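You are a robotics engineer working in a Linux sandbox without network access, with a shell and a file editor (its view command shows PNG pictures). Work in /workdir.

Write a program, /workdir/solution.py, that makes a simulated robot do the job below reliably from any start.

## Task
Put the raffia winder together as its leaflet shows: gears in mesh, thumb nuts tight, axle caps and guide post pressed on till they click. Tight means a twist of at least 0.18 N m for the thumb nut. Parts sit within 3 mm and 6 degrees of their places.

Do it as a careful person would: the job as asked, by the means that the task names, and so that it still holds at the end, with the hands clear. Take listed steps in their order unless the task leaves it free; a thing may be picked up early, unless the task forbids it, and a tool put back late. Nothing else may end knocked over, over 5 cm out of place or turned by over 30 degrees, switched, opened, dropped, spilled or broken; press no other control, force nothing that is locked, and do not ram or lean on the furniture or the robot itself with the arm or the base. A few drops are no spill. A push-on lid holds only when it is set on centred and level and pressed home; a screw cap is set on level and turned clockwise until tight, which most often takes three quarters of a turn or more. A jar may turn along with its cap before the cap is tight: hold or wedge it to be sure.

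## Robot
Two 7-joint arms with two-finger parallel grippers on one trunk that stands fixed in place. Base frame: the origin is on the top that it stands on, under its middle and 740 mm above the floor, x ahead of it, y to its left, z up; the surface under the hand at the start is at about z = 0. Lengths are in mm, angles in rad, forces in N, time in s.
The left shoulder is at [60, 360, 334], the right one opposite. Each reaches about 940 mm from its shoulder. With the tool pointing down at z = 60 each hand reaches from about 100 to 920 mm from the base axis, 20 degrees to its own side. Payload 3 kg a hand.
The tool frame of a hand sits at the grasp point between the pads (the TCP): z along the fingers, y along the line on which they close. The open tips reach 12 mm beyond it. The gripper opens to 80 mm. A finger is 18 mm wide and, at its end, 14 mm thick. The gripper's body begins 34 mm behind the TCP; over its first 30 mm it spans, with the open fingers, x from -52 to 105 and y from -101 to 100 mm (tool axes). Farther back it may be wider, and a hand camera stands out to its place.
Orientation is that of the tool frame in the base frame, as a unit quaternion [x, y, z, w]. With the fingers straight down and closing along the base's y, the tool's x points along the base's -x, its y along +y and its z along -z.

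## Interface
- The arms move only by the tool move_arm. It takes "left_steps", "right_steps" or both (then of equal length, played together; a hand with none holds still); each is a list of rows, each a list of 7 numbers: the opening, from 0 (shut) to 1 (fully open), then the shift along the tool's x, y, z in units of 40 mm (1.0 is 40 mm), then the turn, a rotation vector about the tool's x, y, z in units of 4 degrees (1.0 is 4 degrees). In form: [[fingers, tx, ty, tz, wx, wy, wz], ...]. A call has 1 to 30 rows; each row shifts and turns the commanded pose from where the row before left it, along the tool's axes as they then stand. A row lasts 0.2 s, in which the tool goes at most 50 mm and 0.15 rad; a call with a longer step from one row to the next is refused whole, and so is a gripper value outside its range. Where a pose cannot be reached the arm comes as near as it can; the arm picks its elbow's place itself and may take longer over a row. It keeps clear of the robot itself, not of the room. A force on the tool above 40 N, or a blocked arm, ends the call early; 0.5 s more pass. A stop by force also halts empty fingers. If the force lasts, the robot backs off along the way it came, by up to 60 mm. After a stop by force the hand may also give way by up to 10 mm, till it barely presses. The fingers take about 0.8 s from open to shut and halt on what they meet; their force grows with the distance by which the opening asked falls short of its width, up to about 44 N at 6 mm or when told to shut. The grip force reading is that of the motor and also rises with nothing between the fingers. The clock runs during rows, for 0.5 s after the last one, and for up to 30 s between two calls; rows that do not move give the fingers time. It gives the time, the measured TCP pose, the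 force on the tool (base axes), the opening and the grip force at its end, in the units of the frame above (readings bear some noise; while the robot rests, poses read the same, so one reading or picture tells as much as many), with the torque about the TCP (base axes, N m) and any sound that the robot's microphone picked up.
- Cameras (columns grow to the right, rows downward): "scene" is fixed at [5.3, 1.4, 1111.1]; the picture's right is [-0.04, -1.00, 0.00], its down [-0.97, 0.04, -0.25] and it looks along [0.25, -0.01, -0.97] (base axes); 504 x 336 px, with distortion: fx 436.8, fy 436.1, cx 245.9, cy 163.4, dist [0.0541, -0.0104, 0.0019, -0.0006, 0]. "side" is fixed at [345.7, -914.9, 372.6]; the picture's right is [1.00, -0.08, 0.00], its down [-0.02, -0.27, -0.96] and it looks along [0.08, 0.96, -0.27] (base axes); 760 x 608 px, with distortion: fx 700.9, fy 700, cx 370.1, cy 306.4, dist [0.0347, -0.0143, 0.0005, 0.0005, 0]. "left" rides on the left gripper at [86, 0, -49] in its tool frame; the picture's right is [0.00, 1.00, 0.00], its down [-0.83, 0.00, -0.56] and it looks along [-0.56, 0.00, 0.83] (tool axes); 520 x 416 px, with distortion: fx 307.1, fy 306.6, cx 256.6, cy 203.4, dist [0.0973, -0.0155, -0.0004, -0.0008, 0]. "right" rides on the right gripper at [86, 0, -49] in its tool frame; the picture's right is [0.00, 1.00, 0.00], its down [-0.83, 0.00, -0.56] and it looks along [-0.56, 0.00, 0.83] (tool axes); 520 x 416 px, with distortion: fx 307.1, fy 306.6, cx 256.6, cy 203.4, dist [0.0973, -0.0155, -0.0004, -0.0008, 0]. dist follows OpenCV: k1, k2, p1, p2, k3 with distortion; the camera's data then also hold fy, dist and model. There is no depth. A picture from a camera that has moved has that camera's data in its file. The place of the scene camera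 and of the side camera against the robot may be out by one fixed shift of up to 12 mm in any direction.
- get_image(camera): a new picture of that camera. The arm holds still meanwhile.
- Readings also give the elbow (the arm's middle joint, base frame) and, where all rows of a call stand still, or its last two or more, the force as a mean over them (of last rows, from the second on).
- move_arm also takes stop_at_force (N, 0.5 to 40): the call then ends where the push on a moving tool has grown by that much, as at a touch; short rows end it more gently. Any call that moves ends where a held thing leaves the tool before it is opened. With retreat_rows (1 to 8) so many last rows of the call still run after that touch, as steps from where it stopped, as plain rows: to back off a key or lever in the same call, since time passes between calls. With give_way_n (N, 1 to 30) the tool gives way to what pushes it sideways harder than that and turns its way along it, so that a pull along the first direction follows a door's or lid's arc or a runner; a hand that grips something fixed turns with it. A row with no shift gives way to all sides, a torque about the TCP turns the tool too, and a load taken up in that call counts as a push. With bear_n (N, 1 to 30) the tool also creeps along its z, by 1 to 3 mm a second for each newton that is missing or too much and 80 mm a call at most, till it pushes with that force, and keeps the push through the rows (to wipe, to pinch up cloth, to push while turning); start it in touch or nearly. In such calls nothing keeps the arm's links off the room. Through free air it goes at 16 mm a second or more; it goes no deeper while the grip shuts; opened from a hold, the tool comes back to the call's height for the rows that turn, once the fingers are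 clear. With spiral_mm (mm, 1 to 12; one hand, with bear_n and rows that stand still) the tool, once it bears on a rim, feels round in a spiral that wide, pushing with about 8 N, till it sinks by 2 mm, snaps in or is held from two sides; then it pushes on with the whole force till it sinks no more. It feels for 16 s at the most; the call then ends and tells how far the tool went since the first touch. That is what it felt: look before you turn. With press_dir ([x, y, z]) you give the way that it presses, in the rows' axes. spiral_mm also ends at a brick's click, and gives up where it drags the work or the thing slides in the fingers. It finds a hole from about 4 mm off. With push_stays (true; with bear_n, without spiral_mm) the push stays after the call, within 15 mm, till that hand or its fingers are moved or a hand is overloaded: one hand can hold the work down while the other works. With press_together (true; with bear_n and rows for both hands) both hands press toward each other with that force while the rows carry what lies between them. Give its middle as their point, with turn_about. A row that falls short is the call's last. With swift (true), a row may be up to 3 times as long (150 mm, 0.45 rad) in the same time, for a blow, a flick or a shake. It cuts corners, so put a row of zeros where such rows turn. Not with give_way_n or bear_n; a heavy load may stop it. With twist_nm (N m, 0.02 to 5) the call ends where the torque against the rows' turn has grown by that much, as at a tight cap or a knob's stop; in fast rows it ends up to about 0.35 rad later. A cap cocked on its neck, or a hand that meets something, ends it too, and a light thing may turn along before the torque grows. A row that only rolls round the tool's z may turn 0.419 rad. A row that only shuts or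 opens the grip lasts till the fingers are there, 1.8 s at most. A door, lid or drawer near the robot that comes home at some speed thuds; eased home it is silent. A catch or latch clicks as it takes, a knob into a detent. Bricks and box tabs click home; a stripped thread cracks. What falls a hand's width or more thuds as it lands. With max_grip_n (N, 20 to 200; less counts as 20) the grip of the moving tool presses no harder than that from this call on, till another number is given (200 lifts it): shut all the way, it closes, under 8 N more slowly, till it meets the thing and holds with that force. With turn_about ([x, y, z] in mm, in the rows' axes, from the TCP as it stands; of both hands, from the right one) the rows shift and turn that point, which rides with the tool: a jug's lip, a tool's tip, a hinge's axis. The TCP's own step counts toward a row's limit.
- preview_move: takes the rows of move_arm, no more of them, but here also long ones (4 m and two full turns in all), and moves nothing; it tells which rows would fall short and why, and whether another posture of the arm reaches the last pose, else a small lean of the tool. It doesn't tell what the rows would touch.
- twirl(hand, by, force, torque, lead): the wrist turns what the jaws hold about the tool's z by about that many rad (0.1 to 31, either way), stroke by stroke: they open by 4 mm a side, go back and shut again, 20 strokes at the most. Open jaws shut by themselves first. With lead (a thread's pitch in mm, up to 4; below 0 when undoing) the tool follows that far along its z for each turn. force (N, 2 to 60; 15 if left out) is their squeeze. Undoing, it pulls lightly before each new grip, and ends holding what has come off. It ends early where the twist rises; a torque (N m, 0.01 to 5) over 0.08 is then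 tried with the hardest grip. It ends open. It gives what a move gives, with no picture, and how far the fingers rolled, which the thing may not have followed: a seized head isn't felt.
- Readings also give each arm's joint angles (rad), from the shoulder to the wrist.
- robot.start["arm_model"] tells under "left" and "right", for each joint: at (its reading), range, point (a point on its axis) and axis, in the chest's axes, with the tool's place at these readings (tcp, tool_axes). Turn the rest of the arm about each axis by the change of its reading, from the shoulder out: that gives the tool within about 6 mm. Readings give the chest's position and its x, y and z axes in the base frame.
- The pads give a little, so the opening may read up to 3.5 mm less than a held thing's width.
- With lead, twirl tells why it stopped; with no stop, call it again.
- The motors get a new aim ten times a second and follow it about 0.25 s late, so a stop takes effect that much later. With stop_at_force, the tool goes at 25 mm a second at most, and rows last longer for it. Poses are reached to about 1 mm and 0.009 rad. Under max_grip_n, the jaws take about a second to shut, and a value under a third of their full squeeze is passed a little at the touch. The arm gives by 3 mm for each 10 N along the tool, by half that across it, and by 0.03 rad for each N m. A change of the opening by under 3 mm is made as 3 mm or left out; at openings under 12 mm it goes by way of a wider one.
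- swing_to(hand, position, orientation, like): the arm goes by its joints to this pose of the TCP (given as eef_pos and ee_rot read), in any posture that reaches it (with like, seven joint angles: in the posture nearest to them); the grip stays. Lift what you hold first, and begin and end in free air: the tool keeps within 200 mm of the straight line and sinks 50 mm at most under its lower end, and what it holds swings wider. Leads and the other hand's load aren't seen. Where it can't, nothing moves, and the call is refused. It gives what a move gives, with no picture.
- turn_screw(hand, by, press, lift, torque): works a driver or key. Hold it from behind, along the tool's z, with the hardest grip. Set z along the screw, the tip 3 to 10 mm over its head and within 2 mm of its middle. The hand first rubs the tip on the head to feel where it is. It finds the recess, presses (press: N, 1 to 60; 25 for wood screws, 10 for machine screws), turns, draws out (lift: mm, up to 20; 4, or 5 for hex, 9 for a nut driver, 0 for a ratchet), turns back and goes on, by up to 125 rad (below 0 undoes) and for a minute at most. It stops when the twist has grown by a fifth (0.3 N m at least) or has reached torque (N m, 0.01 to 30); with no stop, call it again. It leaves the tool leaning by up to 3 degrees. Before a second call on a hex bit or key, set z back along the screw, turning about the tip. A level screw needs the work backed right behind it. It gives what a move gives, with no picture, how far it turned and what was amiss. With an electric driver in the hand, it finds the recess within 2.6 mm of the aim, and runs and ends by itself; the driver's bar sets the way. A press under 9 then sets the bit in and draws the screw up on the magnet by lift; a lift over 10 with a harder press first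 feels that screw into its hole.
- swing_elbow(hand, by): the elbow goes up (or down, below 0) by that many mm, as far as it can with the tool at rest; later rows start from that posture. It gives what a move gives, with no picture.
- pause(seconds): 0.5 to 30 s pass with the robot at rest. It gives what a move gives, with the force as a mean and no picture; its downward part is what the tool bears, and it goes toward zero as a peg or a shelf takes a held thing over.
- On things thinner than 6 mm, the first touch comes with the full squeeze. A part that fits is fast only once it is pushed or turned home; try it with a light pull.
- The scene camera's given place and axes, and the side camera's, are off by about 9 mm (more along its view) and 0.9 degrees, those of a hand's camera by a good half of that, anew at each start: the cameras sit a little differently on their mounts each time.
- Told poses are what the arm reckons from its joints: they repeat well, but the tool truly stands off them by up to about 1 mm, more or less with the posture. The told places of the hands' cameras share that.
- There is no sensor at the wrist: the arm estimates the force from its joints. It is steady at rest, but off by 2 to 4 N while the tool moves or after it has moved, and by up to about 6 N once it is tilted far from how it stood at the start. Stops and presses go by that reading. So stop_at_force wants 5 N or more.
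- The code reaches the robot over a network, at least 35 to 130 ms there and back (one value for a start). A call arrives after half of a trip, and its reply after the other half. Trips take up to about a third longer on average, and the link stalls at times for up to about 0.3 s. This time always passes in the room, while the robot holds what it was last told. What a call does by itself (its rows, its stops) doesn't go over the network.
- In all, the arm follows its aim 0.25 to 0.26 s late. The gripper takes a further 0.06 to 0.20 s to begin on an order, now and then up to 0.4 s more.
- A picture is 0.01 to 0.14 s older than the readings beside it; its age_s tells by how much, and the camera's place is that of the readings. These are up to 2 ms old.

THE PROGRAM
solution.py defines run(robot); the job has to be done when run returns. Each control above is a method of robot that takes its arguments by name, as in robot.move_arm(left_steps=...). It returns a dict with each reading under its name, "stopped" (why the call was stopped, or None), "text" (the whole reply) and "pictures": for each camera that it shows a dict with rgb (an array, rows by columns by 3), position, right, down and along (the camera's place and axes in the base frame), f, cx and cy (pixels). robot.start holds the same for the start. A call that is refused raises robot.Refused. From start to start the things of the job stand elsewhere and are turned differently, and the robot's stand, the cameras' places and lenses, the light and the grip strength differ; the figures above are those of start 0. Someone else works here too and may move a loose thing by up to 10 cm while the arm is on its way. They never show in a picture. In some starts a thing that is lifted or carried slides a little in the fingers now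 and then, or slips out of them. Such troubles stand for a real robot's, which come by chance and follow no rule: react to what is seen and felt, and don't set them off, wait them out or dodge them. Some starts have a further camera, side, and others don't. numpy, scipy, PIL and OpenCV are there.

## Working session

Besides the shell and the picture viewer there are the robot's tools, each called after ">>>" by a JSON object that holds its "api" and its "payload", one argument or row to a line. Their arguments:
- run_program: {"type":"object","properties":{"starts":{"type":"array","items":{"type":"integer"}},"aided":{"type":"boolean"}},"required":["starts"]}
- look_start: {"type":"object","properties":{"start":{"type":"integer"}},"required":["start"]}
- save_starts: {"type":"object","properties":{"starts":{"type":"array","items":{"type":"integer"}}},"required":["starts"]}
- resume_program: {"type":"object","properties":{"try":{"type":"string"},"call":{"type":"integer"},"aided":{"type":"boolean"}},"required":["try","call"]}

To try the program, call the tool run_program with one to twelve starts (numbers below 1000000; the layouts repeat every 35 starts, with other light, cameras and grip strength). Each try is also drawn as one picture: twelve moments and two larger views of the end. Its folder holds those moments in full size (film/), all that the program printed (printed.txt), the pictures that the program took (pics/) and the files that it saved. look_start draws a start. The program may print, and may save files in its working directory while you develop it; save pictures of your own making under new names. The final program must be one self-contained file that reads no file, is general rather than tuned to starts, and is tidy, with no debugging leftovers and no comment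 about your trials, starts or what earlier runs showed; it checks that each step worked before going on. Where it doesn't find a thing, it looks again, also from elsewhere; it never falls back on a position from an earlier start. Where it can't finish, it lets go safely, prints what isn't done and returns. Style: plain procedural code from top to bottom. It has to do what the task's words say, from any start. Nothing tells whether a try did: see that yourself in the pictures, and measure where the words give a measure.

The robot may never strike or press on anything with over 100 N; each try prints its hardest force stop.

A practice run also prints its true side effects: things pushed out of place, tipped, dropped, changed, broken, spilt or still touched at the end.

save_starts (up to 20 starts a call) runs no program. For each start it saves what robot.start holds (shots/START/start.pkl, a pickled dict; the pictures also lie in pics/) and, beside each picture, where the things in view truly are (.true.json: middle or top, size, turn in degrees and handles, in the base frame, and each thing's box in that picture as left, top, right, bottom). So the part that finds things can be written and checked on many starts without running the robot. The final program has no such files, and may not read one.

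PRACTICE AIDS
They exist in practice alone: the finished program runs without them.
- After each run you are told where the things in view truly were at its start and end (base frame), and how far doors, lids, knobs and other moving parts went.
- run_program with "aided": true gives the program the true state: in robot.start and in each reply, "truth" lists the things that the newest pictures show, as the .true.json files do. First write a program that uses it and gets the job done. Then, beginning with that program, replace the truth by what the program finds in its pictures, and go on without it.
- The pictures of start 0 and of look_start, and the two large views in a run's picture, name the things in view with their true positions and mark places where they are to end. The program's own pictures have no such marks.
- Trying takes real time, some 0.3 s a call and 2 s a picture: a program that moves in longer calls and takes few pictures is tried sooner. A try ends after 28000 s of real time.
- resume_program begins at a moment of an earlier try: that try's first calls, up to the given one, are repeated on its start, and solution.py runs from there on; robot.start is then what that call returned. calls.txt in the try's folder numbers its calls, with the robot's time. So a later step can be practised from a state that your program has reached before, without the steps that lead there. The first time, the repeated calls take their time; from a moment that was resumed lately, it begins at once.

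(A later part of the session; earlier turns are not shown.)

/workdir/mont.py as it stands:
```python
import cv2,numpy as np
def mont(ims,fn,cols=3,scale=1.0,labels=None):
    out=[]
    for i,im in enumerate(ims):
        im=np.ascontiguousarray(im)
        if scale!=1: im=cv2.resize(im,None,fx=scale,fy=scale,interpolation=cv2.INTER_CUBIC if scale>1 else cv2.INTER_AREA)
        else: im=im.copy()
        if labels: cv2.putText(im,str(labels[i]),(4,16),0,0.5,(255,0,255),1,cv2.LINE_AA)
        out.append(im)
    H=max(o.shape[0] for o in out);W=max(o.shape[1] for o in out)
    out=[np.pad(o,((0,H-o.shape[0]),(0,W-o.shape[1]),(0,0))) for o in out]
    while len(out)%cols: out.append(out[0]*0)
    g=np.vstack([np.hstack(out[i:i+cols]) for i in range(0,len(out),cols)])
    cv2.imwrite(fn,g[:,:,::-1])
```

```bash
cd /workdir; cat src/c_detect.py; cat mk.py ed.py gg.py
```

```text
# -------------------------------------------------------------------------------- the loose parts

def likeness(kind, tints):
    """How much each colour is that of the part, from 0 to 1."""
    saturation = np.hypot(tints[..., 0], tints[..., 1])
    if kind in GREYS:
        darkest, lightest = GREYS[kind]
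        within = np.minimum(tints[..., 2] - darkest, lightest - tints[..., 2])
        return np.clip(3 - saturation / 0.12, 0, 1) * np.clip(0.5 + within / 0.2, 0, 1)
    hue, least = HUES[kind]
    off = np.abs(wrap(np.degrees(np.arctan2(tints[..., 1], tints[..., 0])) - hue))
    pale = np.clip(3.5 - saturation / 0.14, 0, 1) if kind == 'core' else 1
    return np.clip(2 * saturation / least - 1, 0, 1) * np.clip(2 - off / (12 + 1.2 / least), 0, 1) * pale


def colour_match(view, kind, pose, others):
    _, _, bottom, top, radius = solids(kind, -3.6)[0]
    points = np.vstack([ring(0, 0, z, r)[0] for z, r in
                        ((top, radius - 1.8), ((bottom + top) / 2, radius), (bottom, radius - 1.8))])
    points = placed(pose, points[~behind_shape(kind, points, local(pose, view['camera'][0]))])
    points = points[in_sight(view, points, others)]
    return likeness(kind, sample(view['tints'], project(view, points)[None])).mean() if len(points) else 0


def table_map(view):
    """The view laid flat on the table: the places of its cells, their edges and colours, and which it shows."""
    eye, axes = view['camera']
    corners = mesh([-0.85, 0.85], [-0.68, 0.68], [1]) @ axes.T
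    corners = eye + corners * eye[2] / np.maximum(-corners[:, 2:], 0.6)
    xs, ys = (np.arange(corners[:, i].min(), corners[:, i].max(), CELL) for i in (0, 1))
    tones, known = flatten(view, view['tones'], xs, ys, 0)
    return dict(places=mesh(xs, ys, [0]).reshape(len(xs), len(ys), 3), edges=grain(tones) * known[..., None],
                tints=flatten(view, view['tints'], xs, ys, 0)[0], known=known)


def peaks_of(response, table, least):
    """The places of the table at which a response peaks, the strongest first."""
    peaks = (response == cv2.dilate(response, np.ones((11, 11)))) & (response > least)
    return table['places'][peaks][np.argsort(-response[peaks])]


def on_ray(eye, point, height):
    """The point at a height that the eye sees in the direction of the given one."""
    return eye + (point - eye) * (eye[2] - height) / (eye[2] - point[2])


def standing_hints(view, table, kind):
    """Poses at which the view shows a circle or a patch of colour that could be the top of a standing part."""
    eye, (_, _, _, top, radius) = view['camera'][0], solids(kind, -2)[0]
    scale = eye[2] / (eye[2] - top)
    if not 1 < scale < 2.5:
        return []
    size = int((radius + 8) * scale / CELL)
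    dx, dy = np.mgrid[-size:size + 1, -size:size + 1] * CELL / scale
    out, angle = np.hypot(dx, dy), np.arctan2(dx, dy)
    face = ((out < radius) & (out > 0.8 * radius - 3)).astype(np.float32)
    colour = (likeness(kind, table['tints']) * table['known']).astype(np.float32)
    if 'teeth' in SHAPES[kind]:
        around = ((out > radius + 5) & (out < radius + 8)).astype(np.float32)
        response = cv2.filter2D(colour, -1, face / face.sum() - around / around.sum())
    else:
        radii = [radius] + [mark[3] for mark in SHAPES[kind].get('rings', []) if mark[2] == top]
        rims = sum(np.exp(-((out - r) * scale / CELL) ** 2) for r in radii)
        response = sum(cv2.filter2D(table['edges'][..., i], -1, rims / rims.sum() * wave(2 * angle))
                       for i, wave in enumerate((np.cos, np.sin)))
        response = response * np.minimum(0.3 + cv2.filter2D(colour, -1, face / face.sum()), 1)
    return [upright(on_ray(eye, place, top) * [1, 1, 0]) for place in peaks_of(response, table, 0.25)[:LOOSE[kind] + 5]]


def level_at(place, things):
    """The height of the table at a place, or of the flat thing that covers it there."""
    return max([0] + [thing['pose'][0][2] + FLAT_TOPS[thing['kind']] for thing in things
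                      if thing['kind'] in FLAT_TOPS and not beside(thing['kind'], thing['pose'], place)])


def fallen_hints(view, table, kind, others):
    """Poses, on the table or on a flat thing, at which the view shows a spot of a part's size and colour."""
    size = max(radius_of(kind), height_of(kind) / 2) / CELL
    colour = likeness(kind, table['tints']) * table['known']
    spots = np.dstack([colour, np.linalg.norm(table['edges'], axis=2)]).astype(np.float32)
    inner, outer = (cv2.GaussianBlur(spots, (0, 0), size * spread) for spread in (0.7, 1.8))
    levels = {0} | {thing['pose'][0][2] + FLAT_TOPS[thing['kind']] for thing in others if thing['kind'] in FLAT_TOPS}
    for peak in peaks_of((inner - outer).sum(2) * inner.prod(2) ** 0.5, table, 0.02):
        for level in levels:
            place = on_ray(view['camera'][0], peak, level + height_of(kind) / 2)
            if level_at(place, others) == level:
                yield upright([*place[:2], level])


def yaw_trials(kind):
    if 'period' not in SHAPES[kind]:
        return [0]
    return np.arange(0, SHAPES[kind]['period'], 90 / SHAPES[kind].get('teeth', 12))


def score_of(view, kind, pose, others):
    """How sure a view makes a part's pose, from 0 to about 0.8.

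    Where any attitude is possible, the edges have to be crisp as well, which those of shadows are not.
    """
    points, directions, share = edges_in(view, kind, pose, others)
    match = search_pose([view], kind, pose, np.zeros((1, 3)), others=others)[1]
    if kind in state['fallen'] and len(points):
        match = match / 2 + edge_gaps(view, placed(pose, points), directions @ pose[1].T, 2)[3].mean() / 8
    colour = colour_match(view, kind, pose, others) if kind in LOOSE else 1
    bonus = 0.1 + 1.2 / SHAPES[kind]['teeth'] if 'teeth' in SHAPES[kind] else 0
    return (match + bonus) * min(1, 0.25 + 1.25 * colour) * min(1, share / 0.8)


def best_fit(view, kind, poses, others, reach):
    """A part's best pose near one of the given ones, and its score."""
    steps = np.linspace(-reach, reach, 7 if np.linalg.norm(view['camera'][0] - poses[0][0]) > 65 * reach else 13)
    pose, _ = max((search_pose([view], kind, pose, mesh(steps, steps, [0]), others=others) for pose in poses),
                  key=lambda found: found[1])
    pose, _ = fit_pose([view], kind, pose, np.array([3, 3, 0.2, 0, 0, 5 * (len(poses) > 1)]), others)
    return pose, score_of(view, kind, pose, others)


def examine(view, kind, pose, others):
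    """A part's best pose near the given one, and its score.

    Once a part of its kind has fallen, all attitudes are tried; the one that accounts for most edges counts.
    """
    if kind not in state['fallen']:
        return best_fit(view, kind, [(pose[0], pose[1] @ turn(z=yaw)) for yaw in yaw_trials(kind)], others, 4)
    level, found = bottom_of(kind, pose), []
    for tilt in (0, *SHAPES[kind]['lies']):
        height = middle_of(kind, resting(kind, level * UP, turn(y=tilt)))[2]
        place = np.append(on_ray(view['camera'][0], middle_of(kind, pose), height)[:2], level)
        for yaws in np.arange(0, 360, 10).reshape(4, -1) if tilt % 180 else [yaw_trials(kind)]:
            poses = [resting(kind, place, turn(z=yaw) @ turn(y=tilt)) for yaw in yaws]
            found.append(best_fit(view, kind, poses, others, 3 + radius_of(kind) / 3))
    return max(found, key=lambda fit: (fit[1] - 0.3) * len(edges_in(view, kind, fit[0], others, True)[0]) ** 0.65)


def explained(thing, other):
    """Whether the other thing takes up this thing's room, hid its middle when it was seen, or was taken for it."""
    kind, pose = thing['kind'], thing['pose']
    middle = placed(pose, [[0, 0, solids(kind)[0][3] - 1]]) if lean_of(kind, pose) < 10 else middle_of(kind, pose)[None]
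    if other['kind'] in LOOSE and beside(other['kind'], other['pose'], middle)[0] < radius_of(kind) - 7 \
            and abs(bottom_of(other['kind'], other['pose']) - bottom_of(kind, pose)) < 8:
        return True
    if other['kind'] == kind:
        middle += 60 * unit(middle - thing['eye'])
    return other['kind'] != 'leaflet' and behind_shape(other['kind'], local(other['pose'], middle),
                                                       local(other['pose'], thing['eye']), 2)[0]


def merit(thing):
    """Ranks rival sightings: clear, large and near ones come first."""
    return thing['score'] + radius_of(thing['kind']) / 60 - np.linalg.norm(thing['eye'] - thing['pose'][0]) / 1500


def without_rivals(things):
    kept = []
    for thing in sorted(things, key=merit, reverse=True):
        if not any(explained(thing, other) for other in kept):
            kept.append(thing)
    return kept


def sightings(view, kinds, others):
    """The parts of these kinds that a view may show, apart from the other things."""
    table, found = table_map(view), []
    for kind in kinds:
        poses = standing_hints(view, table, kind)
        if kind in state['fallen']:
            poses += fallen_hints(view, table, kind, others)
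        things = (dict(kind=kind, pose=pose, eye=view['camera'][0]) for pose in poses)
        things = (thing for thing in things if colour_match(view, kind, thing['pose'], others) > 0.25
                  and not any(explained(thing, other) for other in others))
        for thing in itertools.islice(things, 24):
            thing['pose'], thing['score'] = examine(view, kind, thing['pose'], others)
            found += [thing] * bool(thing['score'] > DOUBTFUL)
    return found


def find_guard(views, near, others):
    """The pose, level or not, and the score that several views give the fallen guard round a place."""
    freedom, reaches, found = np.array([9, 9, 25, 12, 12, 3]), (9, 9, 7, 7, 5, 5, 4, 3, 2, 2), []
    first, blurred = softened(views[0], 2), [softened(view, 1) for view in views]
    shifts = mesh(range(-140, 141, 4), range(-140, 141, 4), [0])
    for level, yaws in itertools.product((5, 45), np.arange(0, 360, 4).reshape(10, -1)):
        pose, _ = search_pose([first], 'guard', upright(near + level * UP), shifts, yaws)
        pose, _ = fit_pose(views[:1], 'guard', pose, freedom, reaches=reaches)
        ray = unit(pose[0] - first['camera'][0])
        pitches = np.outer(range(-15, 16, 5), unit(np.cross(ray, pose[1][:, 1])))
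        pose, _ = max((search_pose(blurred, 'guard', (pose[0], turn(*pitch) @ pose[1]), np.outer(range(-30, 31), ray))
                       for pitch in pitches), key=lambda fit: fit[1])
        pose, _ = fit_pose(views, 'guard', pose, freedom, others, reaches=reaches[4:])
        found.append((pose, np.median([score_of(view, 'guard', pose, others) for view in views])))
    return max(found, key=lambda fit: fit[1])


def post_colours(view):
    """The view with a picture of how much each pixel is like the post's wooden shaft and like its pale head."""
    tints = view['tints']
    light = tints[..., 2] - cv2.GaussianBlur(tints[..., 2], (0, 0), 15)
    pale = np.clip(2 - np.hypot(tints[..., 0], tints[..., 1]) / 0.1, 0, 1) * np.clip(0.5 + light / 0.5, 0, 1)
    return dict(view, colours=np.dstack([likeness('post', tints), pale]).astype(np.float32))


def post_match(views, heads, axes):
    """For rows of poses: how much the post's shaft and head stand out. One that lies on something gains a little."""
    contrast = np.zeros((len(heads), 2))
    for view, (channel, sign, marks) in itertools.product(views, POST_MARKS):
        along, aside = np.vstack([marks, np.multiply(marks, [1, -1])]).T[..., None]
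        across = unit(np.cross(axes, heads - view['camera'][0]))
        pixels = project(view, heads[:, None] + (along - POST_HEAD) * axes[:, None] + aside * across[:, None])
        contrast[:, channel] += sign * (sample(view['colours'], pixels)[..., channel] * in_frame(view, pixels)).mean(1)
    ends = heads[:, 2:] + axes[:, 2:] * [8, -65] - [11, 7.9]
    contact = np.exp(-((ends[..., None] - [0, FLAT_TOPS['base']]) / 2.5) ** 2).sum((1, 2))
    return np.maximum(contrast / len(views) + [0.6, 0], 0).prod(1) * (1 + 0.08 * contact) / 1.6


def refine_post(views, heads, axes, flat=False):
    """The post's best pose and its score, by ever finer trials round rows of poses. If flat, it lies on the table."""
    noise = np.random.default_rng(0).normal
    for spread in (3, 3, 2, 2, 1.2, 1.2, 0.7, 0.4, 0):
        if flat:
            heads[:, 2] = POST_HOLDS[0][1]
            axes = unit(unit(axes * [1, 1, 0]) + UP * np.cos(np.radians(SHAPES['post']['lies'][0])))
        scores = np.hstack([post_match(views, *rows) for rows in zip(np.split(heads, 8), np.split(axes, 8))])
        kept = np.argsort(-scores)[:100].repeat(40)
        heads, axes = heads[kept] + noise(0, spread, (4000, 3)), unit(axes[kept] + noise(0, spread / 60, (4000, 3)))
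    tilt, yaw = np.degrees([np.arccos(axes[0, 2]), np.arctan2(axes[0, 1], axes[0, 0])])
    return compose((heads[0], turn(z=yaw) @ turn(y=tilt * (tilt > 10))), upright(-POST_HEAD * UP)), scores.max()


def find_post(views, near, others):
    """The pose and score of the fallen post round a place, starting from pale spots next to wood.

    It lies flat on the table unless it is clearly higher and something is there to prop it up.
    """
    views, steps = [post_colours(view) for view in views], range(-160, 161, 4)
    places, likely = near + mesh(steps, steps, range(10, 91, 5)), 0
    for view in views:
        pixels = project(view, places).reshape(len(steps), -1, 2)
        fine, coarse = (sample(cv2.GaussianBlur(view['colours'], (0, 0), blur), pixels) for blur in (3, 11))
        likely += (np.minimum(coarse[..., 0], 0.1) * (fine - coarse)[..., 1] * in_frame(view, pixels)).ravel()
    ways = [UP] + [turn(z=yaw) @ turn(y=tilt) @ UP for yaw, tilt in mesh(range(0, 360, 8), (72, 87, 102))]
    pose, score = refine_post(views, places[np.argsort(-likely)[:600]].repeat(len(ways), 0), np.tile(ways, (600, 1)))
    axis = placed(pose, mesh([0], [0], range(0, 95, 5)))
    if axis[:, 2].mean() > 15 and cdist(axis, cloud_of(others)[0]).min() < 15:
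        return pose, score
    heads, axes = np.tile(placed(pose, POST_HEAD * UP), (200, 1)), np.tile(pose[1][:, 2], (200, 1))
    pose, flat_score = refine_post(views, heads, axes, flat=True)
    return pose, (score + flat_score) / 2


def fixtures(kit, leaflet):
    """The things that stand still: the kit's base and holders, the leaflet, and the robot's feet."""
    things = [('base', kit), ('stand', compose(kit, upright(POST_STAND))), ('leaflet', leaflet),
              ('wall', compose(kit, upright(WALL))), ('mast', upright([0, 0, 0]))]
    things += [('rest' if y else 'tie', compose(kit, upright([GUARD_REST[0], y, 0]))) for y in (-80, 0, 80)]
    things += [('pedestal', upright([*SHOULDER[hand][:2], 0], 0)) for hand in HANDS]
    return [dict(kind=kind, pose=pose) for kind, pose in things]
# python mk.py [until] [run_dir step] ; extra.py is appended when present and EXTRA=1
import sys,os,base64,pickle
src=''.join(open('src/'+f).read() for f in sorted(os.listdir('src')) if f.endswith('.py'))
if sys.argv[1:2]==['final']: open('solution.py','w').write(src); sys.exit()
until=int(sys.argv[1]) if len(sys.argv)>1 else 99
res=''
if len(sys.argv)>3:
    b=open(f'runs/{sys.argv[2]}/state_{sys.argv[3]}.pkl','rb').read();res=base64.b64encode(b).decode();print('resume at call',pickle.loads(b)['n'])
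extra=open('extra.py').read() if os.environ.get('EXTRA') else ''
open('solution.py','w').write(src+extra+open('dev.py').read()+f'\nUNTIL={until}\nRESUME={res!r}\n'+("DEV['verbose']=1\n" if os.environ.get('V') else ''))
def sub(f,old,new):
    s=open('/workdir/src/'+f).read(); assert old in s,(f,old); open('/workdir/src/'+f,'w').write(s.replace(old,new))
def between(f,a,b,new):
    s=open('/workdir/src/'+f).read(); i=s.index(a); j=s.index(b,i) if b else len(s); open('/workdir/src/'+f,'w').write(s[:i]+new+s[j:])
from tv import *
import collections
def setup(run='040_start137',n=229):
    l=[l for l in loadlog(run) if int(l['name'].split()[0])==n][0]
    return sview(l)
def report(g,without=(),top=6):
    things=all_things(*without);cloud=cloud_of(things);rows=[]
    for tool,cost in guard_grips(g['pose']):
        ld=load_of(g,tool);G=gaps('right',tool,ld['opening'],cloud);lo=local(g['pose'],tool[0])
        if min(strain(h,tool) for h in HANDS)<99: rows.append((round(G.min(),1),(things+[dict(kind='table')])[G.argmin()]['kind'],lo.round().tolist(),round(np.degrees(np.arcsin(tool[1][2,1]))),round(cost,1)))
    rows.sort(key=lambda r:-r[0])
    for r in rows[:top]: print('   ',*r)
    print('   ',collections.Counter(r[1] for r in rows))
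if __name__=='__main__':
  v=setup();g=loose('guard')[0];K=state['kit']['right'];job=job_of('guard',TALL_AXLE)
  cap=[p for p in loose('cap') if p['pose'][0][0]>400][0]
  print([local(K,t['pose'][0]) for t in state['fixed'] if t['kind']=='leaflet'],[yaw_of(K[1].T@t['pose'][1]) for t in state['fixed'] if t['kind']=='leaflet'])
  for x in (115,102,98,94):
    g['pose']=compose(K,upright([x,0,12]))
    print(x,'direct',direct_plan(g,job)[0],'cap opts',len(grip_options(cap,ALL_TILTS)),'without cap',len(grip_options(g,ALL_TILTS,[cap])));report(g);print('  no cap');report(g,[cap])
```

```bash
cd /workdir; cat src/b_vision.py; cat dev.py
```

```text
# --------------------------------------------------------------------------------------- pictures

def make_view(picture, tool=None, opening=80):
    """A picture with its camera's data, its edges, and the hand that took it."""
    rgb = picture['rgb'].astype(np.float32)
    tones = cv2.GaussianBlur(16 * np.sqrt(rgb + 8), (0, 0), 0.7)
    logs = np.log(cv2.GaussianBlur(rgb, (0, 0), 1.0) + 6)
    tints = np.dstack([logs[..., 0] - logs[..., 1], logs[..., 2] - logs[..., 1], logs.mean(2)])
    tints -= np.median(tints[(np.hypot(tints[..., 0], tints[..., 1]) < 0.35) & (tints[..., 2] > 4)], 0)
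    axes = Rotation.from_matrix(np.array([picture['right'], picture['down'], picture['along']]).T).as_matrix()
    told = np.array(picture['position'], float), axes
    lens = picture['f'], picture.get('fy', picture['f']), picture['cx'], picture['cy'], *picture['dist']
    return dict(tones=tones, grain=cv2.GaussianBlur(grain(tones), (0, 0), 1.0), tints=tints, told=told, camera=told,
                lens=lens, tool=tool, opening=opening)


def grain(tones):
    """The direction of the edges at each pixel, as a doubled angle whose length tells how distinct it is."""
    across, down = (cv2.Sobel(tones, cv2.CV_32F, *order, scale=1 / 8) for order in ((1, 0), (0, 1)))
    a, b, c = (across * across).mean(2), (down * down).mean(2), (across * down).mean(2)
    return np.dstack([a - b, 2 * c]) / (a + b + 4)[..., None]


def corrected(view, fix):
    """The view with its camera shifted and turned on its mount."""
    return dict(view, camera=compose(view['told'], (fix[:3], turn(*fix[3:6]))))


def project(view, points):
    seen = local(view['camera'], points)
    f, fy, cx, cy, k1, k2, p1, p2, k3 = view['lens']
    depth = np.maximum(seen[..., 2], 1e-3)
    x, y = np.clip(seen[..., 0] / depth, -1.3, 1.3), np.clip(seen[..., 1] / depth, -1.3, 1.3)
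    r2 = x * x + y * y
    bulge = 1 + r2 * (k1 + r2 * (k2 + r2 * k3))
    return np.stack([f * (x * bulge + 2 * p1 * x * y + p2 * (r2 + 2 * x * x)) + cx,
                     fy * (y * bulge + p1 * (r2 + 2 * y * y) + 2 * p2 * x * y) + cy], -1)


def sample(image, pixels, mode=cv2.INTER_LINEAR):
    """The image's values at a table of pixels."""
    values = cv2.remap(image, pixels.astype(np.float32), None, mode, borderMode=cv2.BORDER_REPLICATE)
    return values.reshape(*pixels.shape[:2], -1)


def in_frame(view, pixels, margin=3):
    size = np.array(view['tones'].shape[1::-1])
    return ((pixels > margin) & (pixels < size - 1 - margin)).all(-1)


def in_sight(view, points, others=(), margin=1):
    """Which points lie in the picture, hidden neither by the fingers nor by the other things."""
    eye = view['camera'][0]
    shown = in_frame(view, project(view, points))
    if view['tool']:
        for mirror in ([1, 1, 1], [1, -1, 1]):
            pad = [0, view['opening'] / 2, 0]
            seen, origin = (local(view['tool'], p) * mirror - pad for p in (points, eye))
            for x0, x1, y0, y1, front in FINGER_BOXES:
                shown &= ~behind_box(seen, origin, np.array([x0, y0, -40]) - margin, np.array([x1, y1, front]) + margin)
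    for other in others:
        seen, origin = local(other['pose'], points), local(other['pose'], eye)
        if other['kind'] == 'leaflet':
            slab = upright([0, 0, 0])[0], turn(y=np.degrees(np.arcsin(LEAFLET_SLOPE[0])))
            shown &= ~behind_box(local(slab, seen), local(slab, origin), [-5, -215, 0], [30, 215, 310])
        else:
            shown &= ~behind_shape(other['kind'], seen, origin, margin)
    return shown


def edges_in(view, kind, pose, others=(), shading=False):
    """The edges of a thing that the view should show, in its own frame, and their share of all its edges."""
    eye, lying = local(pose, view['camera'][0]), bool(kind in LOOSE and abs(pose[1][2, 2]) < 0.95)
    points, directions = outline(kind, eye, lying)
    if shading and lying and kind != 'spool' and np.hypot(*eye[:2]) > 0.6 * abs(eye[2]):
        points, directions = join([(points, directions), stripes(kind, eye)])
    shown = in_sight(view, placed(pose, points), others)
    return points[shown], directions[shown], shown.mean()


def edge_match(view, points, directions):
    """For rows of points: how well the picture's edges run along the given directions, up to 1."""
    pixels = project(view, points)
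    along = unit(project(view, points + 0.2 * directions) - pixels)
    found = sample(view['grain'], pixels)
    match = found[..., 0] * (along[..., 1] ** 2 - along[..., 0] ** 2) - 2 * found[..., 1] * along.prod(-1)
    return (match * in_frame(view, pixels)).mean(-1)


def edge_gaps(view, points, directions, reach):
    """For each point: its pixel, the normal there, how far along it the picture's edge lies, and a weight."""
    pixels = project(view, points)
    along = unit(project(view, points + 0.2 * directions) - pixels)
    normals = along[:, ::-1] * [1, -1]
    steps = np.arange(-reach - 1, reach + 1.01, 0.5)
    cuts = pixels[:, None] + steps[:, None] * normals[:, None]
    profile = sum(sample(view['tones'], cuts + k * along[:, None], cv2.INTER_CUBIC) for k in (-1, 0, 1)) / 3
    slope = np.sqrt(((profile[:, 2:] - profile[:, :-2]) ** 2).mean(2))
    steps, before, middle, after = steps[2:-2], slope[:, :-2], slope[:, 1:-1], slope[:, 2:]
    peaks = (middle >= after) & (middle > before)
    best = np.argmax(peaks * np.sqrt(middle) * np.exp(-(steps / reach) ** 2), 1)
    a, b, c = (values[np.arange(len(points)), best] for values in (before, middle, after))
    gaps = steps[best] + 0.25 * np.clip((a - c) / np.minimum(a - 2 * b + c, -1e-6), -1, 1)
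    return pixels, normals, gaps, 4 * peaks.any(1) * b * b / (b * b + 16) / (1 + (gaps / (0.35 * reach)) ** 2)


def nudged(pose, change, frame=np.eye(3)):
    """The pose shifted and turned in place, along and about the axes of the frame."""
    return pose[0] + frame @ change[:3], turn(*(frame @ change[3:])) @ pose[1]


def search_pose(views, kind, pose, shifts, yaws=(0,), others=()):
    """The best of the shifted and turned poses, with its match."""
    best = pose, -1
    for yaw in yaws:
        trial = pose[0], pose[1] @ turn(z=yaw)
        total, weight = np.zeros(len(shifts)), 1e-9
        for view in views:
            points, directions, share = edges_in(view, kind, trial, others, shading=True)
            if len(points) >= 8:
                total += share * edge_match(view, placed(trial, points) + shifts[:, None], directions @ trial[1].T)
                weight += share
        if total.max() / weight > best[1]:
            best = shifted(trial, shifts[total.argmax()]), total.max() / weight
    return best


def fit_pose(views, kind, pose, freedom, others=(), frame=np.eye(3), reaches=(3, 2.5, 2, 2)):
    """Draws a thing's outline onto the edges in the views; freedom tells how far it may shift and turn."""
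    change, stiffness = np.zeros(6), 1 / np.maximum(freedom, 1e-3) ** 2
    for reach in reaches:
        normal, pull = np.diag(stiffness), -stiffness * change
        trial = nudged(pose, change, frame)
        for view in views:
            points, directions, _ = edges_in(view, kind, trial, others)
            if len(points) < 8:
                continue
            pixels, normals, gaps, weights = edge_gaps(view, placed(trial, points), directions @ trial[1].T, reach)
            slopes = np.stack([((project(view, placed(nudged(trial, step, frame), points)) - pixels) * normals).sum(1)
                               for step in 0.01 * np.eye(6)], 1) / 0.01
            normal += slopes.T @ (slopes * weights[:, None])
            pull += slopes.T @ (weights * gaps)
        change += np.linalg.solve(normal, pull)
    return search_pose(views, kind, nudged(pose, change, frame), np.zeros((1, 3)), others=others)


def flatten(view, image, xs, ys, z):
    """The image as it lies on a level plane, rows along x and columns along y, and where it is known."""
    pixels = project(view, mesh(xs, ys, [z]).reshape(len(xs), len(ys), 3))
    return sample(image, pixels), in_frame(view, pixels)


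# ------------------------------------------------------------- the base, the cameras, the leaflet

def woodiness(view):
    warmth = view['tints'][..., 0] - view['tints'][..., 1]
    return np.clip((warmth - np.percentile(warmth, 25) - 0.3) / 0.3, 0, 1).astype(np.float32)


def find_base(views, middle, reach, yaws, cell=4):
    """The pose and match of the wooden bar of the base's size that stands out best."""
    steps = np.arange(-reach - 220, reach + 221, cell)
    xs, ys = middle[0] + steps, middle[1] + steps
    flats = [flatten(view, woodiness(view), xs, ys, 12) for view in views]
    wood = sum(flat[..., 0] * known for flat, known in flats) / np.maximum(sum(known for _, known in flats), 1)
    offsets = mesh(*[np.arange(-220, 221, cell)] * 2, [0])
    best = None, -1
    for yaw in yaws:
        beyond = (np.abs(offsets @ turn(z=yaw))[:, :2] - [43, 186]).max(1)
        bar, border = np.clip(0.5 - beyond / cell, 0, 1), np.clip(0.5 - (np.abs(beyond - 12) - 12) / cell, 0, 1)
        pattern = (bar / bar.sum() - border / border.sum()).reshape(int(len(offsets) ** 0.5), -1)
        match = cv2.matchTemplate(wood.astype(np.float32), pattern.astype(np.float32), cv2.TM_CCORR)
        if match.max() > best[1]:
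            row, column = np.unravel_index(match.argmax(), match.shape)
            best = upright([xs[row] + 220, ys[column] + 220, 0], yaw), match.max()
    return best


def softened(view, blur):
    return dict(view, grain=cv2.GaussianBlur(view['grain'], (0, 0), blur))


def on_fingers(view, lines):
    """Points and directions along the given lines of both fingers, in the base frame."""
    points, directions = join([line(*ends, 8) for ends in lines])
    points = points + [0, view['opening'] / 2, 0]
    points, directions = join([(points, directions), (points * [1, -1, 1], directions * [1, -1, 1])])
    return placed(view['tool'], points), directions @ view['tool'][1].T


def camera_shift(views):
    """Roughly how far a hand's camera is shifted on its mount, by the fingers' edges, dark pads and light backs."""
    view = softened(dict(views[0], grain=np.mean([view['grain'] for view in views], 0)), 1.5)
    light = np.mean([view['tints'][..., 2] for view in views], 0)
    points, directions = on_fingers(view, FINGER_EDGES)
    pad, back = (on_fingers(view, [((8.8, y, 8), (8.8, y, 0))])[0] for y in (7, 11.8))
    layers, matches = [mesh(range(-18, 19), range(-18, 19), [depth]) for depth in range(-24, 25)], []
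    for shifts in layers:
        shifts = (shifts @ view['told'][1].T)[:, None]
        contrast = sample(light, project(view, back - shifts)) - sample(light, project(view, pad - shifts))
        matches.append(edge_match(view, points - shifts, directions) + np.clip(contrast, -0.5, 0.5).mean((1, 2)))
    return np.vstack(layers)[np.argmax(matches)]


def calibrate(views, kit):
    """How a hand's camera sits on its mount and where that hand finds the kit, with the outline's match."""
    spread = np.array([6, 6, 9, 0.6, 0.6, 0.6, 8, 8, 2])
    values = np.append(camera_shift(views), np.zeros(6))
    kit, _ = search_pose([softened(corrected(view, values), 2) for view in views], 'base', kit,
                         mesh(range(-24, 25, 2), range(-24, 25, 2), [0]), np.arange(-4, 4.1, 0.5))

    def kit_at(guess):
        return nudged(kit, np.array([guess[6], guess[7], 0, 0, 0, guess[8]]))

    def equations(view, points_at, directions, reach, shown):
        pixels, normals, gaps, weights = edge_gaps(corrected(view, values), points_at(values), directions, reach)
        slopes = np.stack([((project(corrected(view, guess), points_at(guess)) - pixels) * normals).sum(1)
                           for guess in values + 0.01 * np.eye(9)], 1) / 0.01
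        return slopes.T @ (slopes * (weights * shown)[:, None]), slopes.T @ (weights * shown * gaps)

    for reach in (6, 6, 5, 4, 3, 3, 2, 2):
        normal, pull, pose = np.diag(1 / spread ** 2), -values / spread ** 2, kit_at(values)
        for view in views:
            seen = corrected(view, values)
            eye = local(pose, seen['camera'][0])
            guard = outline('guard', eye - GUARD_REST)
            points, directions = join([outline('base', eye), (guard[0] + GUARD_REST, guard[1])])
            own, own_pull = equations(view, lambda guess: placed(kit_at(guess), points), directions @ pose[1].T,
                                      reach, in_sight(seen, placed(pose, points), margin=3))
            points, directions = on_fingers(view, FINGER_EDGES)
            fingers, fingers_pull = equations(view, lambda guess: points, directions, reach,
                                              in_frame(view, project(seen, points)) / len(views))
            # Each view's told pose has a small error of its own, which is eliminated here.
            share = own[:, :6] @ np.linalg.inv(own[:6, :6] + np.diag(1 / np.repeat([0.5, 0.08], 3) ** 2))
            normal += own - share @ own[:6] + fingers
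            pull += own_pull - share @ own_pull[:6] + fingers_pull
        values += np.linalg.solve(normal, pull)
    match = search_pose([corrected(view, values) for view in views], 'base', kit_at(values), np.zeros((1, 3)))[1]
    return values[:6], kit_at(values), match


def find_leaflet(views, kit):
    """The pose of the leaflet behind the base, by its edges and the lines between its pictures."""
    pose = compose(kit, upright([170, 0, 0]))
    blurred = [softened(view, 1.5) for view in views]
    pose, _ = search_pose(blurred, 'leaflet', pose, mesh(range(-36, 40, 3), range(-75, 76, 3), [0]) @ kit[1].T,
                          np.arange(-6, 6.1, 1))
    pose, _ = search_pose(views, 'leaflet', pose, mesh(range(-3, 4), range(-3, 4), [0]), np.arange(-1, 1.1, 0.25))
    return shifted(pose, kit[1][:, 0] * max(0, GUARD_REST[0] + 43 - local(kit, pose[0])[0]))



# DEV ONLY
import pickle, base64, traceback, time
np.set_printoptions(suppress=True, precision=1, linewidth=200)
DEV = dict(n=0, log=[], tag='', cpu=0)
NAME={'brass bush':'bush','hand wheel':'wheel','card core':'core','top flange':'flange','small raffia spool':'spool','thumb nut':'nut','gear guard':'guard'}
def say(*a):
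    with open('dev.txt', 'a') as f: print(f'[{DEV["n"]}]', *a, file=f)
def _wrap(name, after=None, before=None):
    f = globals().get(name)
    if f is None: return
    def g(*a, **k):
        pre = before(*a, **k) if before else None
        r = f(*a, **k)
        if after: after(r, pre, *a, **k)
        return r
    globals()[name] = g
def _truth(kind, near):
    T = DEV.get('truth') or []
    T = T['things'] if isinstance(T, dict) else T
    L = [x for x in T if NAME.get(x['name'], x['name']) == kind]
    if not L: return None
    x = min(L, key=lambda x: np.linalg.norm(np.array(x['centre']) - near))
    return x
def _err(kind, pose):
    x = _truth(kind, pose[0])
    if x is None: return ''
    c = placed(pose, [0, 0, height_of(kind) / 2])
    s = f'err {c - np.array(x["centre"])} tilt {x["tilt"]}'
    if 'period' in SHAPES[kind]:
        s += f' yawerr {wrap(yaw_of(pose[1]) - x["yaw"] - (11.25 if kind == "middle gear" else 90 if kind == "guard" else 0), 360 / SHAPES[kind].get("teeth", 2 if kind=="guard" else 4)):.1f}'
    return s
def _call(r, pre, control, **k):
    DEV['n'] += 1
    if control == 'get_image':
        DEV['truth'] = r.get('truth')
        DEV['log'].append(dict(name=f'{DEV["n"]} {DEV["tag"]}', hand=k['camera'], pic=r['pictures'][k['camera']], truth=r.get('truth'),
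                               r={a: b for a, b in state['reading'].items() if a != 'pictures'},
                               state=pickle.dumps({a: b for a, b in state.items() if a not in ('robot', 'reading')})))
    elif control == 'preview_move':
        if 'every row' not in r['text']: say('PREVIEW', r['text'][:160].replace('\n', ' '))
    else:
        extra = [l for l in r['text'].split('\n') if not l.startswith(('left_', 'right_', 't:', 'chest', 'left joints', 'right joints', 'stop', 'truth'))]
        h = k.get('hand') or ('left' if 'left_steps' in k else 'right')
        if r['stopped'] or extra or DEV.get('verbose'):
            say(' ', control[:5], h[0], tool_pose(h)[0], 'F', np.array(r[h + '_force']), 'Mz', r[h + '_moment'][2], 'w', r[h + '_grip_width'], '|', (r['stopped'] or '')[11:95], '|', ' '.join(extra)[:300])
        if abs(r[h + '_joint angles'][2]) > 0.9 and abs(DEV.get('q3' + h, 0)) <= 0.9: say('ELBOW', h, np.array(r[h + '_joint angles']), r[h + '_elbow'])
        DEV['q3' + h] = r[h + '_joint angles'][2]
def _d(h, t):
    c = to_polar(h, t); return f'{h[0]}{c[1]:.0f} y{c[3]:.0f} t{c[4]:.0f} ro{c[5]:.0f}'
_wrap('call', _call)
_wrap('pick_up', lambda r, pre, part, hand, tool: say('pick', part['kind'], part['pose'][0], _d(hand, tool), 'score', round(part['score'], 2), r, *(['LEAN', round(lean_of(part['kind'], part['pose']))] if lean_of(part['kind'], part['pose']) > 3 else []), 'w', grip_width(hand), _err(part['kind'], part['pose'])))
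def _cg(r, pre, hand, view):
    load = state['load'][hand]
    if not load: return
    say('grip', np.round(r, 2), 'moved', load['grip'][0] - pre[0], turn_vector(load['grip'][1] @ pre[1].T), _err(load['kind'], compose(view['tool'], load['grip'])))
_wrap('check_grip', _cg, lambda hand, view: state['load'][hand]['grip'])
_wrap('bring_over', lambda r, pre, hand, job: say('over', _d(hand, tool_pose(hand)), *(('seat', r[0], 'shift', (r[0] - job['seats'][0][0])) if r else ('NONE',))))
_wrap('lower', lambda r, pre, hand, seat, job: say('lowered', r, round(underside(hand), 1), 'off', (placed(tool_pose(hand), state['load'][hand]['grip'][0]) - seat[0])[:2]))
def _conf(r, pre, hand, kind, seat):
    say('confirm', r, 'seat yaw', round(yaw_of(seat[1]), 1))
_wrap('on_pin', lambda r, pre, view, kind, seat, rises: say('on pin', r[0][0] - seat[0], 'yaw', round(yaw_of(r[0][1]), 1), 'match', round(r[1], 2), _err(kind, r[0])))
_wrap('confirm', _conf)
_wrap('set_down', lambda r, pre, hand, job: say('set down', r, tool_pose(hand)[0], _d(hand, tool_pose(hand))))
for _n in ('post', 'guard'): _wrap('find_' + _n, lambda r, pre, views, *a, kind=_n: say('find', kind, len(views), local(state['kit']['right'], middle_of(kind, r[0])), half_length(kind, r[0]), round(r[1], 2), round(lean_of(kind, r[0])), _err(kind, r[0])))
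_wrap('shove', lambda r, pre, part: say('shove', r, part['kind']))
_wrap('stuck_on_pin', lambda r, *a: say('stuck', r))
_wrap('caught_by_pin', lambda r, *a: say('caught', bool(r)))
_wrap('search_for', lambda r, pre, kinds: len(kinds) == 1 and say('found', [(p['pose'][0].round().tolist(), round(lean_of(p['kind'], p['pose'])), round(float(p['score']), 2), _err(p['kind'], p['pose'])) for p in loose(kinds[0])]), lambda kinds: say('search', [k for k in kinds if missing(k) > 0], [(p['kind'], round(p['score'], 2)) for p in state['loose'] if p['score'] < SURE]))
_wrap('calibrate_hand', lambda r, pre, hand, kit: say('calib', hand, r[0], r[1][0], round(yaw_of(r[1][1]), 2), len(r[2])))
_wrap('survey', lambda r, pre: say('survey', 'leaflet', [local(state['kit']['right'], f['pose'][0]) for f in state['fixed'] if f['kind'] == 'leaflet'], ' '.join(f'{p["kind"]}:{p["score"]:.2f}' for p in state['loose'])))
def _save(i):
    pickle.dump(dict({a: b for a, b in state.items() if a not in ('robot', 'reading')}, n=DEV['n'], i=i), open(f'state_{i}.pkl', 'wb'))
def _fit_before(kind, *a):
    i = len(state['fitted']); _save(i); DEV['tag'] = kind
    say('=====', i, kind, 't', state['reading']['t'])
    if i >= UNTIL: raise KeyboardInterrupt
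_wrap('fit', None, _fit_before)
_run = run
def run(robot):
    global survey, STEPS
    if RESUME:
        saved = pickle.loads(base64.b64decode(RESUME))
        DEV['n'] = saved.pop('n'); STEPS = STEPS[saved.pop('i'):]
        survey = lambda: state.update({'fallen': set(), 'to find': set(), **saved})
        def _begin(robot): state.update(robot=robot, reading=robot.start, clicked=False)
        globals()['begin'] = _begin
    try:
        _run(robot)
    except KeyboardInterrupt:
        pass
    except Exception:
        print(traceback.format_exc()[-1500:])
    finally:
        say('end t', state['reading']['t'], 'cpu', round(time.process_time()))
        pickle.dump(DEV['log'], open('log.pkl', 'wb'))
```

```bash
cd /workdir; export OMP_NUM_THREADS=1 OPENBLAS_NUM_THREADS=1 PYTHONPATH=.:$PYTHONPATH; python mk.py final; cat tv.py; time python gg.py; cat runs/040_start137/dev.txt | sed -n '/===== 8/,$p' | cut -c1-200 | head -60
```

```text
import os,pickle,json,time,sys
exec(''.join(open('src/'+f).read() for f in sorted(os.listdir('src')) if f.endswith('.py')))
from mont import mont
np.set_printoptions(suppress=True,precision=2,linewidth=200)
def truth(s):
    return json.load(open(f'shots/{s%35}/pics/000_scene.true.json'))['things']
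def truekit(s):
    g=[x for x in truth(s) if x['name']=='gear guard'][0];R=turn(z=g['yaw']+90)
    return np.array([*g['centre'][:2],0])-R@[115,0,0],R
def toolpose(r,h): return np.array(r[h+'_eef_pos'],float),Rotation.from_quat(r[h+'_ee_rot']).as_matrix()
def lview(l):
    h=l['hand']
    v=make_view(l['pic']) if h=='scene' else make_view(l['pic'],toolpose(l['r'],h),l['r'][h+'_grip_width'])
    v['rgb']=l['pic']['rgb'];v['name']=l['name'];v['hand']=h;return v
def draw(v,X,scale=1,col=(0,255,0),im=None):
    if im is None: im=cv2.resize(v['rgb'],None,fx=scale,fy=scale,interpolation=cv2.INTER_CUBIC)
    for u in project(v,X): cv2.circle(im,(int(round((u[0]+.5)*scale-.5)),int(round((u[1]+.5)*scale-.5))),int(scale>1.4),col,-1)
    return im
def drawthing(v,kind,pose,scale=1,im=None,col=(0,255,0)):
    return draw(v,placed(pose,edges_in(v,kind,pose)[0]),scale,col,im)
NAME={'brass bush':'bush','hand wheel':'wheel','card core':'core','top flange':'flange','small raffia spool':'spool','thumb nut':'nut','gear guard':'guard'}
def trueparts(T):
    out=[]
    for x in T:
        k=NAME.get(x['name'],x['name'])
        if k in SHAPES: out.append(dict(kind=k,pose=upright([*x['centre'][:2],x['foot_top_z'][0]],x['yaw']+(11.25 if k=='middle gear' else 90 if k=='guard' else 0)),tilt=x['tilt']))
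    return out
def loadlog(run): return pickle.load(open(f'runs/{run}/log.pkl','rb'))
def sview(l,final=None):
    """view as the program saw it, with state restored"""
    state.clear(); state.update(pickle.loads(l['state'])); state['reading']=l['r']
    if final: state['fix']=final['fix']
    h=l['hand']; v=make_view(l['pic'],opening=l['r'][h+'_grip_width']); v['tool']=compose(v['told'],inverse(state['mount'][h]))
    v=corrected(v,state['fix'][h]); v['rgb']=l['pic']['rgb']; v['name']=l['name']; v['hand']=h; return v
def nview(run,l):
    """view with state restored and the camera calibrated anew"""
    F=pickle.load(open('fix24.pkl','rb'));s=int(run.split('start')[1])
    if not run.startswith('024'): return sview(l)
    v=sview(l,dict(fix={h:F[s,h][0] for h in HANDS}));state['kit']={h:F[s,h][1] for h in HANDS};return v
def crop(v,im,centre,scale,half=110):
    u=(project(v,np.array(centre))*scale).astype(int);h=int(half*scale)
    im=np.pad(im,((h,h),(h,h),(0,0)));u=np.clip(u,0,[im.shape[1]-2*h,im.shape[0]-2*h]);return im[u[1]:u[1]+2*h,u[0]:u[0]+2*h]
def nearest_truth(l,kind,pos):
    T=l['truth'];T=T['things'] if isinstance(T,dict) else T or []
    T=[x for x in T if NAME.get(x['name'],x['name'])==kind]
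    return min(T,key=lambda x:np.linalg.norm(np.array(x['centre'])-pos)) if T else None
[array([158.,  27.,   0.])] [np.float64(-1.5)]
115 direct 123.42842565363873 cap opts 52 without cap 1
    0.5 base [-14.0, 100.0, 9.0] -8 5.8
    0.4 leaflet [-14.0, 100.0, 11.0] -4 4.8
    0.0 leaflet [-0.0, -42.0, 7.0] 0 1.1
    0.0 leaflet [-0.0, -42.0, 7.0] 0 1.1
    0.0 leaflet [0.0, -35.0, 7.0] 0 0.8
    0.0 leaflet [0.0, -35.0, 7.0] 0 0.8
    Counter({'leaflet': 484, 'base': 161, 'post': 2, 'small gear': 1})
  no cap
    0.5 base [-14.0, 100.0, 9.0] -8 5.8
    0.4 leaflet [-14.0, 100.0, 11.0] -4 4.8
    0.0 leaflet [-0.0, -42.0, 7.0] 0 1.1
    0.0 leaflet [-0.0, -42.0, 7.0] 0 1.1
    0.0 leaflet [0.0, -35.0, 7.0] 0 0.8
    0.0 leaflet [0.0, -35.0, 7.0] 0 0.8
    Counter({'leaflet': 484, 'base': 161, 'post': 2, 'small gear': 1})
102 direct inf cap opts 22 without cap 4
    0.0 leaflet [-0.0, -42.0, 7.0] 0 1.1
    0.0 leaflet [-0.0, -42.0, 7.0] 0 1.1
    0.0 leaflet [0.0, -35.0, 7.0] 0 0.8
    0.0 leaflet [0.0, -35.0, 7.0] 0 0.8
    0.0 base [0.0, -28.0, 7.0] 0 0.5
    0.0 base [0.0, -28.0, 7.0] 0 0.5
    Counter({'base': 503, 'leaflet': 108, 'cap': 18, 'middle gear': 12, 'small gear': 7})
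  no cap
    0.7 leaflet [-8.0, -35.0, 12.0] 0 5.9
    0.7 leaflet [-8.0, -35.0, 12.0] 0 5.9
    0.7 leaflet [-8.0, -35.0, 13.0] 0 7.8
    0.7 leaflet [-8.0, -35.0, 13.0] 0 7.8
    0.4 leaflet [-4.0, -35.0, 6.0] -4 2.3
    0.4 leaflet [-4.0, -35.0, 6.0] 4 2.3
    Counter({'base': 503, 'leaflet': 126, 'middle gear': 12, 'small gear': 7})
98 direct inf cap opts 8 without cap 18
    0.0 leaflet [-0.0, -42.0, 7.0] 0 1.1
    0.0 leaflet [-0.0, -42.0, 7.0] 0 1.1
    0.0 leaflet [0.0, -35.0, 7.0] 0 0.8
    0.0 leaflet [0.0, -35.0, 7.0] 0 0.8
    0.0 base [0.0, -28.0, 7.0] 0 0.5
    0.0 base [0.0, -28.0, 7.0] 0 0.5
    Counter({'base': 554, 'leaflet': 52, 'cap': 34, 'small gear': 8})
  no cap
    3.7 leaflet [-4.0, -42.0, 12.0] -4 8.6
    3.7 leaflet [-4.0, -42.0, 12.0] 4 8.6
    3.6 middle gear [-4.0, -42.0, 11.0] -4 6.8
    3.6 middle gear [-4.0, -42.0, 11.0] 4 6.8
    2.6 base [-4.0, -42.0, 8.0] -4 3.6
    2.6 base [-4.0, -42.0, 8.0] 4 3.6
    Counter({'base': 560, 'leaflet': 72, 'small gear': 14, 'middle gear': 2})
94 direct inf cap opts 4 without cap 24
    0.0 leaflet [-0.0, -42.0, 7.0] 0 1.1
    0.0 leaflet [-0.0, -42.0, 7.0] 0 1.1
    0.0 leaflet [0.0, -35.0, 7.0] 0 0.8
    0.0 leaflet [0.0, -35.0, 7.0] 0 0.8
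    0.0 base [0.0, -28.0, 7.0] 0 0.5
    0.0 base [0.0, -28.0, 7.0] 0 0.5
    Counter({'base': 579, 'cap': 36, 'leaflet': 18, 'middle gear': 8, 'small gear': 7})
  no cap
    3.8 leaflet [-0.0, -42.0, 11.0] -4 6.3
    3.8 leaflet [-0.0, -42.0, 11.0] 4 6.3
    3.7 leaflet [-0.0, -42.0, 12.0] -4 8.1
    3.7 leaflet [-0.0, -42.0, 12.0] 4 8.1
    2.8 base [-0.0, -42.0, 8.0] -4 3.1
    2.8 base [-0.0, -42.0, 8.0] 4 3.1
    Counter({'base': 593, 'leaflet': 30, 'small gear': 13, 'middle gear': 12})
[225] ===== 8 guard t 462.8
[228]   swing r [481.6  65.4  81.3] F [-1.2 -1.6  0.5] Mz -0.09 w 79.8 |  | right hand out of reach, approached as far as the arm can: row 1
[233] pick guard [486.7 -34.6  12.1] r602 y45 t0 ro-8 score 1 False w 56.0 err [-13.3   0.4  -0.4] tilt 0 yawerr 0.2
[242] shove True guard
[242] search ['guard'] []
[254] find guard 3 [80.3 -3.7 12.7] [-17.1 118.7  -4.8] 0.85 15 err [-0.1 -0.1  0.7] tilt 15 yawerr 0.5
[254] found [([466.0, -38.0, 10.0], 15, 1.0, 'err [-0.1 -0.1  0.7] tilt 15 yawerr 0.5')]
[259] shove True guard
[259] search ['guard'] []
[269] find guard 3 [90.7 -1.3 14.6] [ 22.7 117.8  -0.4] 0.81 0 err [-0.7  0.3 -0.4] tilt 0 yawerr 0.1
[269] found [([475.0, -36.0, 12.0], 0, 1.0, 'err [-0.7  0.3 -0.4] tilt 0 yawerr 0.1')]
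[275] pick guard [476.6 -36.3  12.2] l563 y-59 t-0 ro0 score 1 False w 55.8 err [ 0.6 -0.3 -0.3] tilt 0 yawerr -0.0
[282] pick guard [475.3 -35.3  12.6] r599 y34 t-0 ro-4 score 1 False w 80.0 err [-0.7  0.7  0.1] tilt 0 yawerr 0.1
[289] pick guard [476.9 -35.7  12.5] l562 y-59 t-0 ro0 score 1 False w 55.8 err [0.9 0.3 0. ] tilt 0 yawerr -0.1
[296] pick guard [475.5 -35.3  12.5] r599 y34 t-0 ro-4 score 1 False w 80.0 err [-0.5  0.7 -0. ] tilt 0 yawerr 0.1
[303] pick guard [476.7 -36.4  12.4] l562 y-59 t-0 ro-0 score 1 False w 55.8 err [ 0.7 -0.4 -0.1] tilt 0 yawerr -0.0
[310] pick guard [475.4 -35.4  12.6] r599 y34 t-0 ro-4 score 1 False w 80.0 err [-0.6  0.6  0.1] tilt 0 yawerr 0.1
[317] pick guard [476.6 -36.4  12.1] l562 y-59 t-0 ro0 score 1 False w 55.8 err [ 0.6 -0.4 -0.4] tilt 0 yawerr -0.1
[324] pick guard [475.3 -35.7  12.4] r599 y34 t-0 ro-4 score 1 False w 80.0 err [-0.7  0.3 -0.1] tilt 0 yawerr 0.1
[331] pick guard [476.8 -36.1  12.2] l563 y-59 t-0 ro-0 score 1 False w 55.8 err [ 0.8 -0.1 -0.3] tilt 0 yawerr -0.1
[338] pick guard [475.4 -35.5  12.5] r599 y34 t-0 ro-4 score 1 False w 80.0 err [-0.6  0.5  0. ] tilt 0 yawerr 0.1
[345] pick guard [476.7 -36.   12.1] l562 y-59 t-0 ro0 score 1 False w 55.8 err [ 0.7  0.  -0.4] tilt 0 yawerr -0.1
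[352] pick guard [475.3 -35.5  12.4] r599 y34 t-0 ro-4 score 1 False w 80.0 err [-0.7  0.5 -0.1] tilt 0 yawerr 0.1
[359] pick guard [476.6 -36.3  12.2] l562 y-59 t-0 ro0 score 1 False w 55.8 err [ 0.6 -0.3 -0.3] tilt 0 yawerr -0.1
[366] pick guard [475.5 -35.6  12.4] r599 y34 t-0 ro-4 score 1 False w 80.0 err [-0.5  0.4 -0.1] tilt 0 yawerr 0.1
[373] pick guard [476.8 -36.4  12.1] l563 y-59 t-0 ro0 score 1 False w 55.8 err [ 0.7 -0.4 -0.4] tilt 0 yawerr -0.0
[380] pick guard [475.5 -35.7  12.5] r599 y34 t-0 ro-4 score 1 False w 80.0 err [-0.5  0.3  0. ] tilt 0 yawerr 0.1
[387] pick guard [476.8 -36.1  12.3] l563 y-59 t-0 ro0 score 1 False w 55.8 err [ 0.8 -0.1 -0.2] tilt 0 yawerr -0.0
[394] pick guard [475.3 -35.4  12.8] r599 y34 t-0 ro-4 score 1 False w 80.0 err [-0.7  0.6  0.3] tilt 0 yawerr 0.1
[401] pick guard [476.9 -35.9  12.5] l562 y-59 t-0 ro-0 score 1 False w 55.8 err [ 0.9  0.1 -0. ] tilt 0 yawerr -0.0
[408] pick guard [475.4 -35.6  12.5] r599 y34 t-0 ro-4 score 1 False w 80.0 err [-0.6  0.4  0. ] tilt 0 yawerr 0.1
[415] pick guard [476.7 -36.1  12.2] l563 y-59 t-0 ro-0 score 1 False w 55.8 err [ 0.7 -0.1 -0.3] tilt 0 yawerr -0.1
[422] pick guard [475.2 -35.4  12.6] r599 y34 t-0 ro-4 score 1 False w 80.0 err [-0.8  0.6  0.1] tilt 0 yawerr 0.1
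[429] pick guard [476.7 -35.7  12.5] l562 y-59 t-0 ro0 score 1 False w 55.8 err [0.7 0.3 0. ] tilt 0 yawerr -0.1
[436] pick guard [475.4 -35.6  12.6] r599 y34 t-0 ro-4 score 1 False w 80.0 err [-0.6  0.4  0.1] tilt 0 yawerr 0.1
[443] pick guard [476.9 -36.1  12.2] l563 y-59 t-0 ro0 score 1 False w 55.8 err [ 0.9 -0.1 -0.3] tilt 0 yawerr -0.0
[449] pick guard [476.9 -36.1  12.2] r599 y34 t-0 ro-4 score 1 False w 80.0 err [ 0.9 -0.1 -0.3] tilt 0 yawerr -0.0
[452]   swing r [ 454.3 -177.8   84. ] F [-0.3 -0.7  0.3] Mz -0.24 w 0.0 |  | right hand out of reach, approached as far as the arm can: row 1
[455] shove True guard
[458] end t 1498.8 cpu 700
real	0m38.208s
user	0m36.352s
sys	0m0.267s
```

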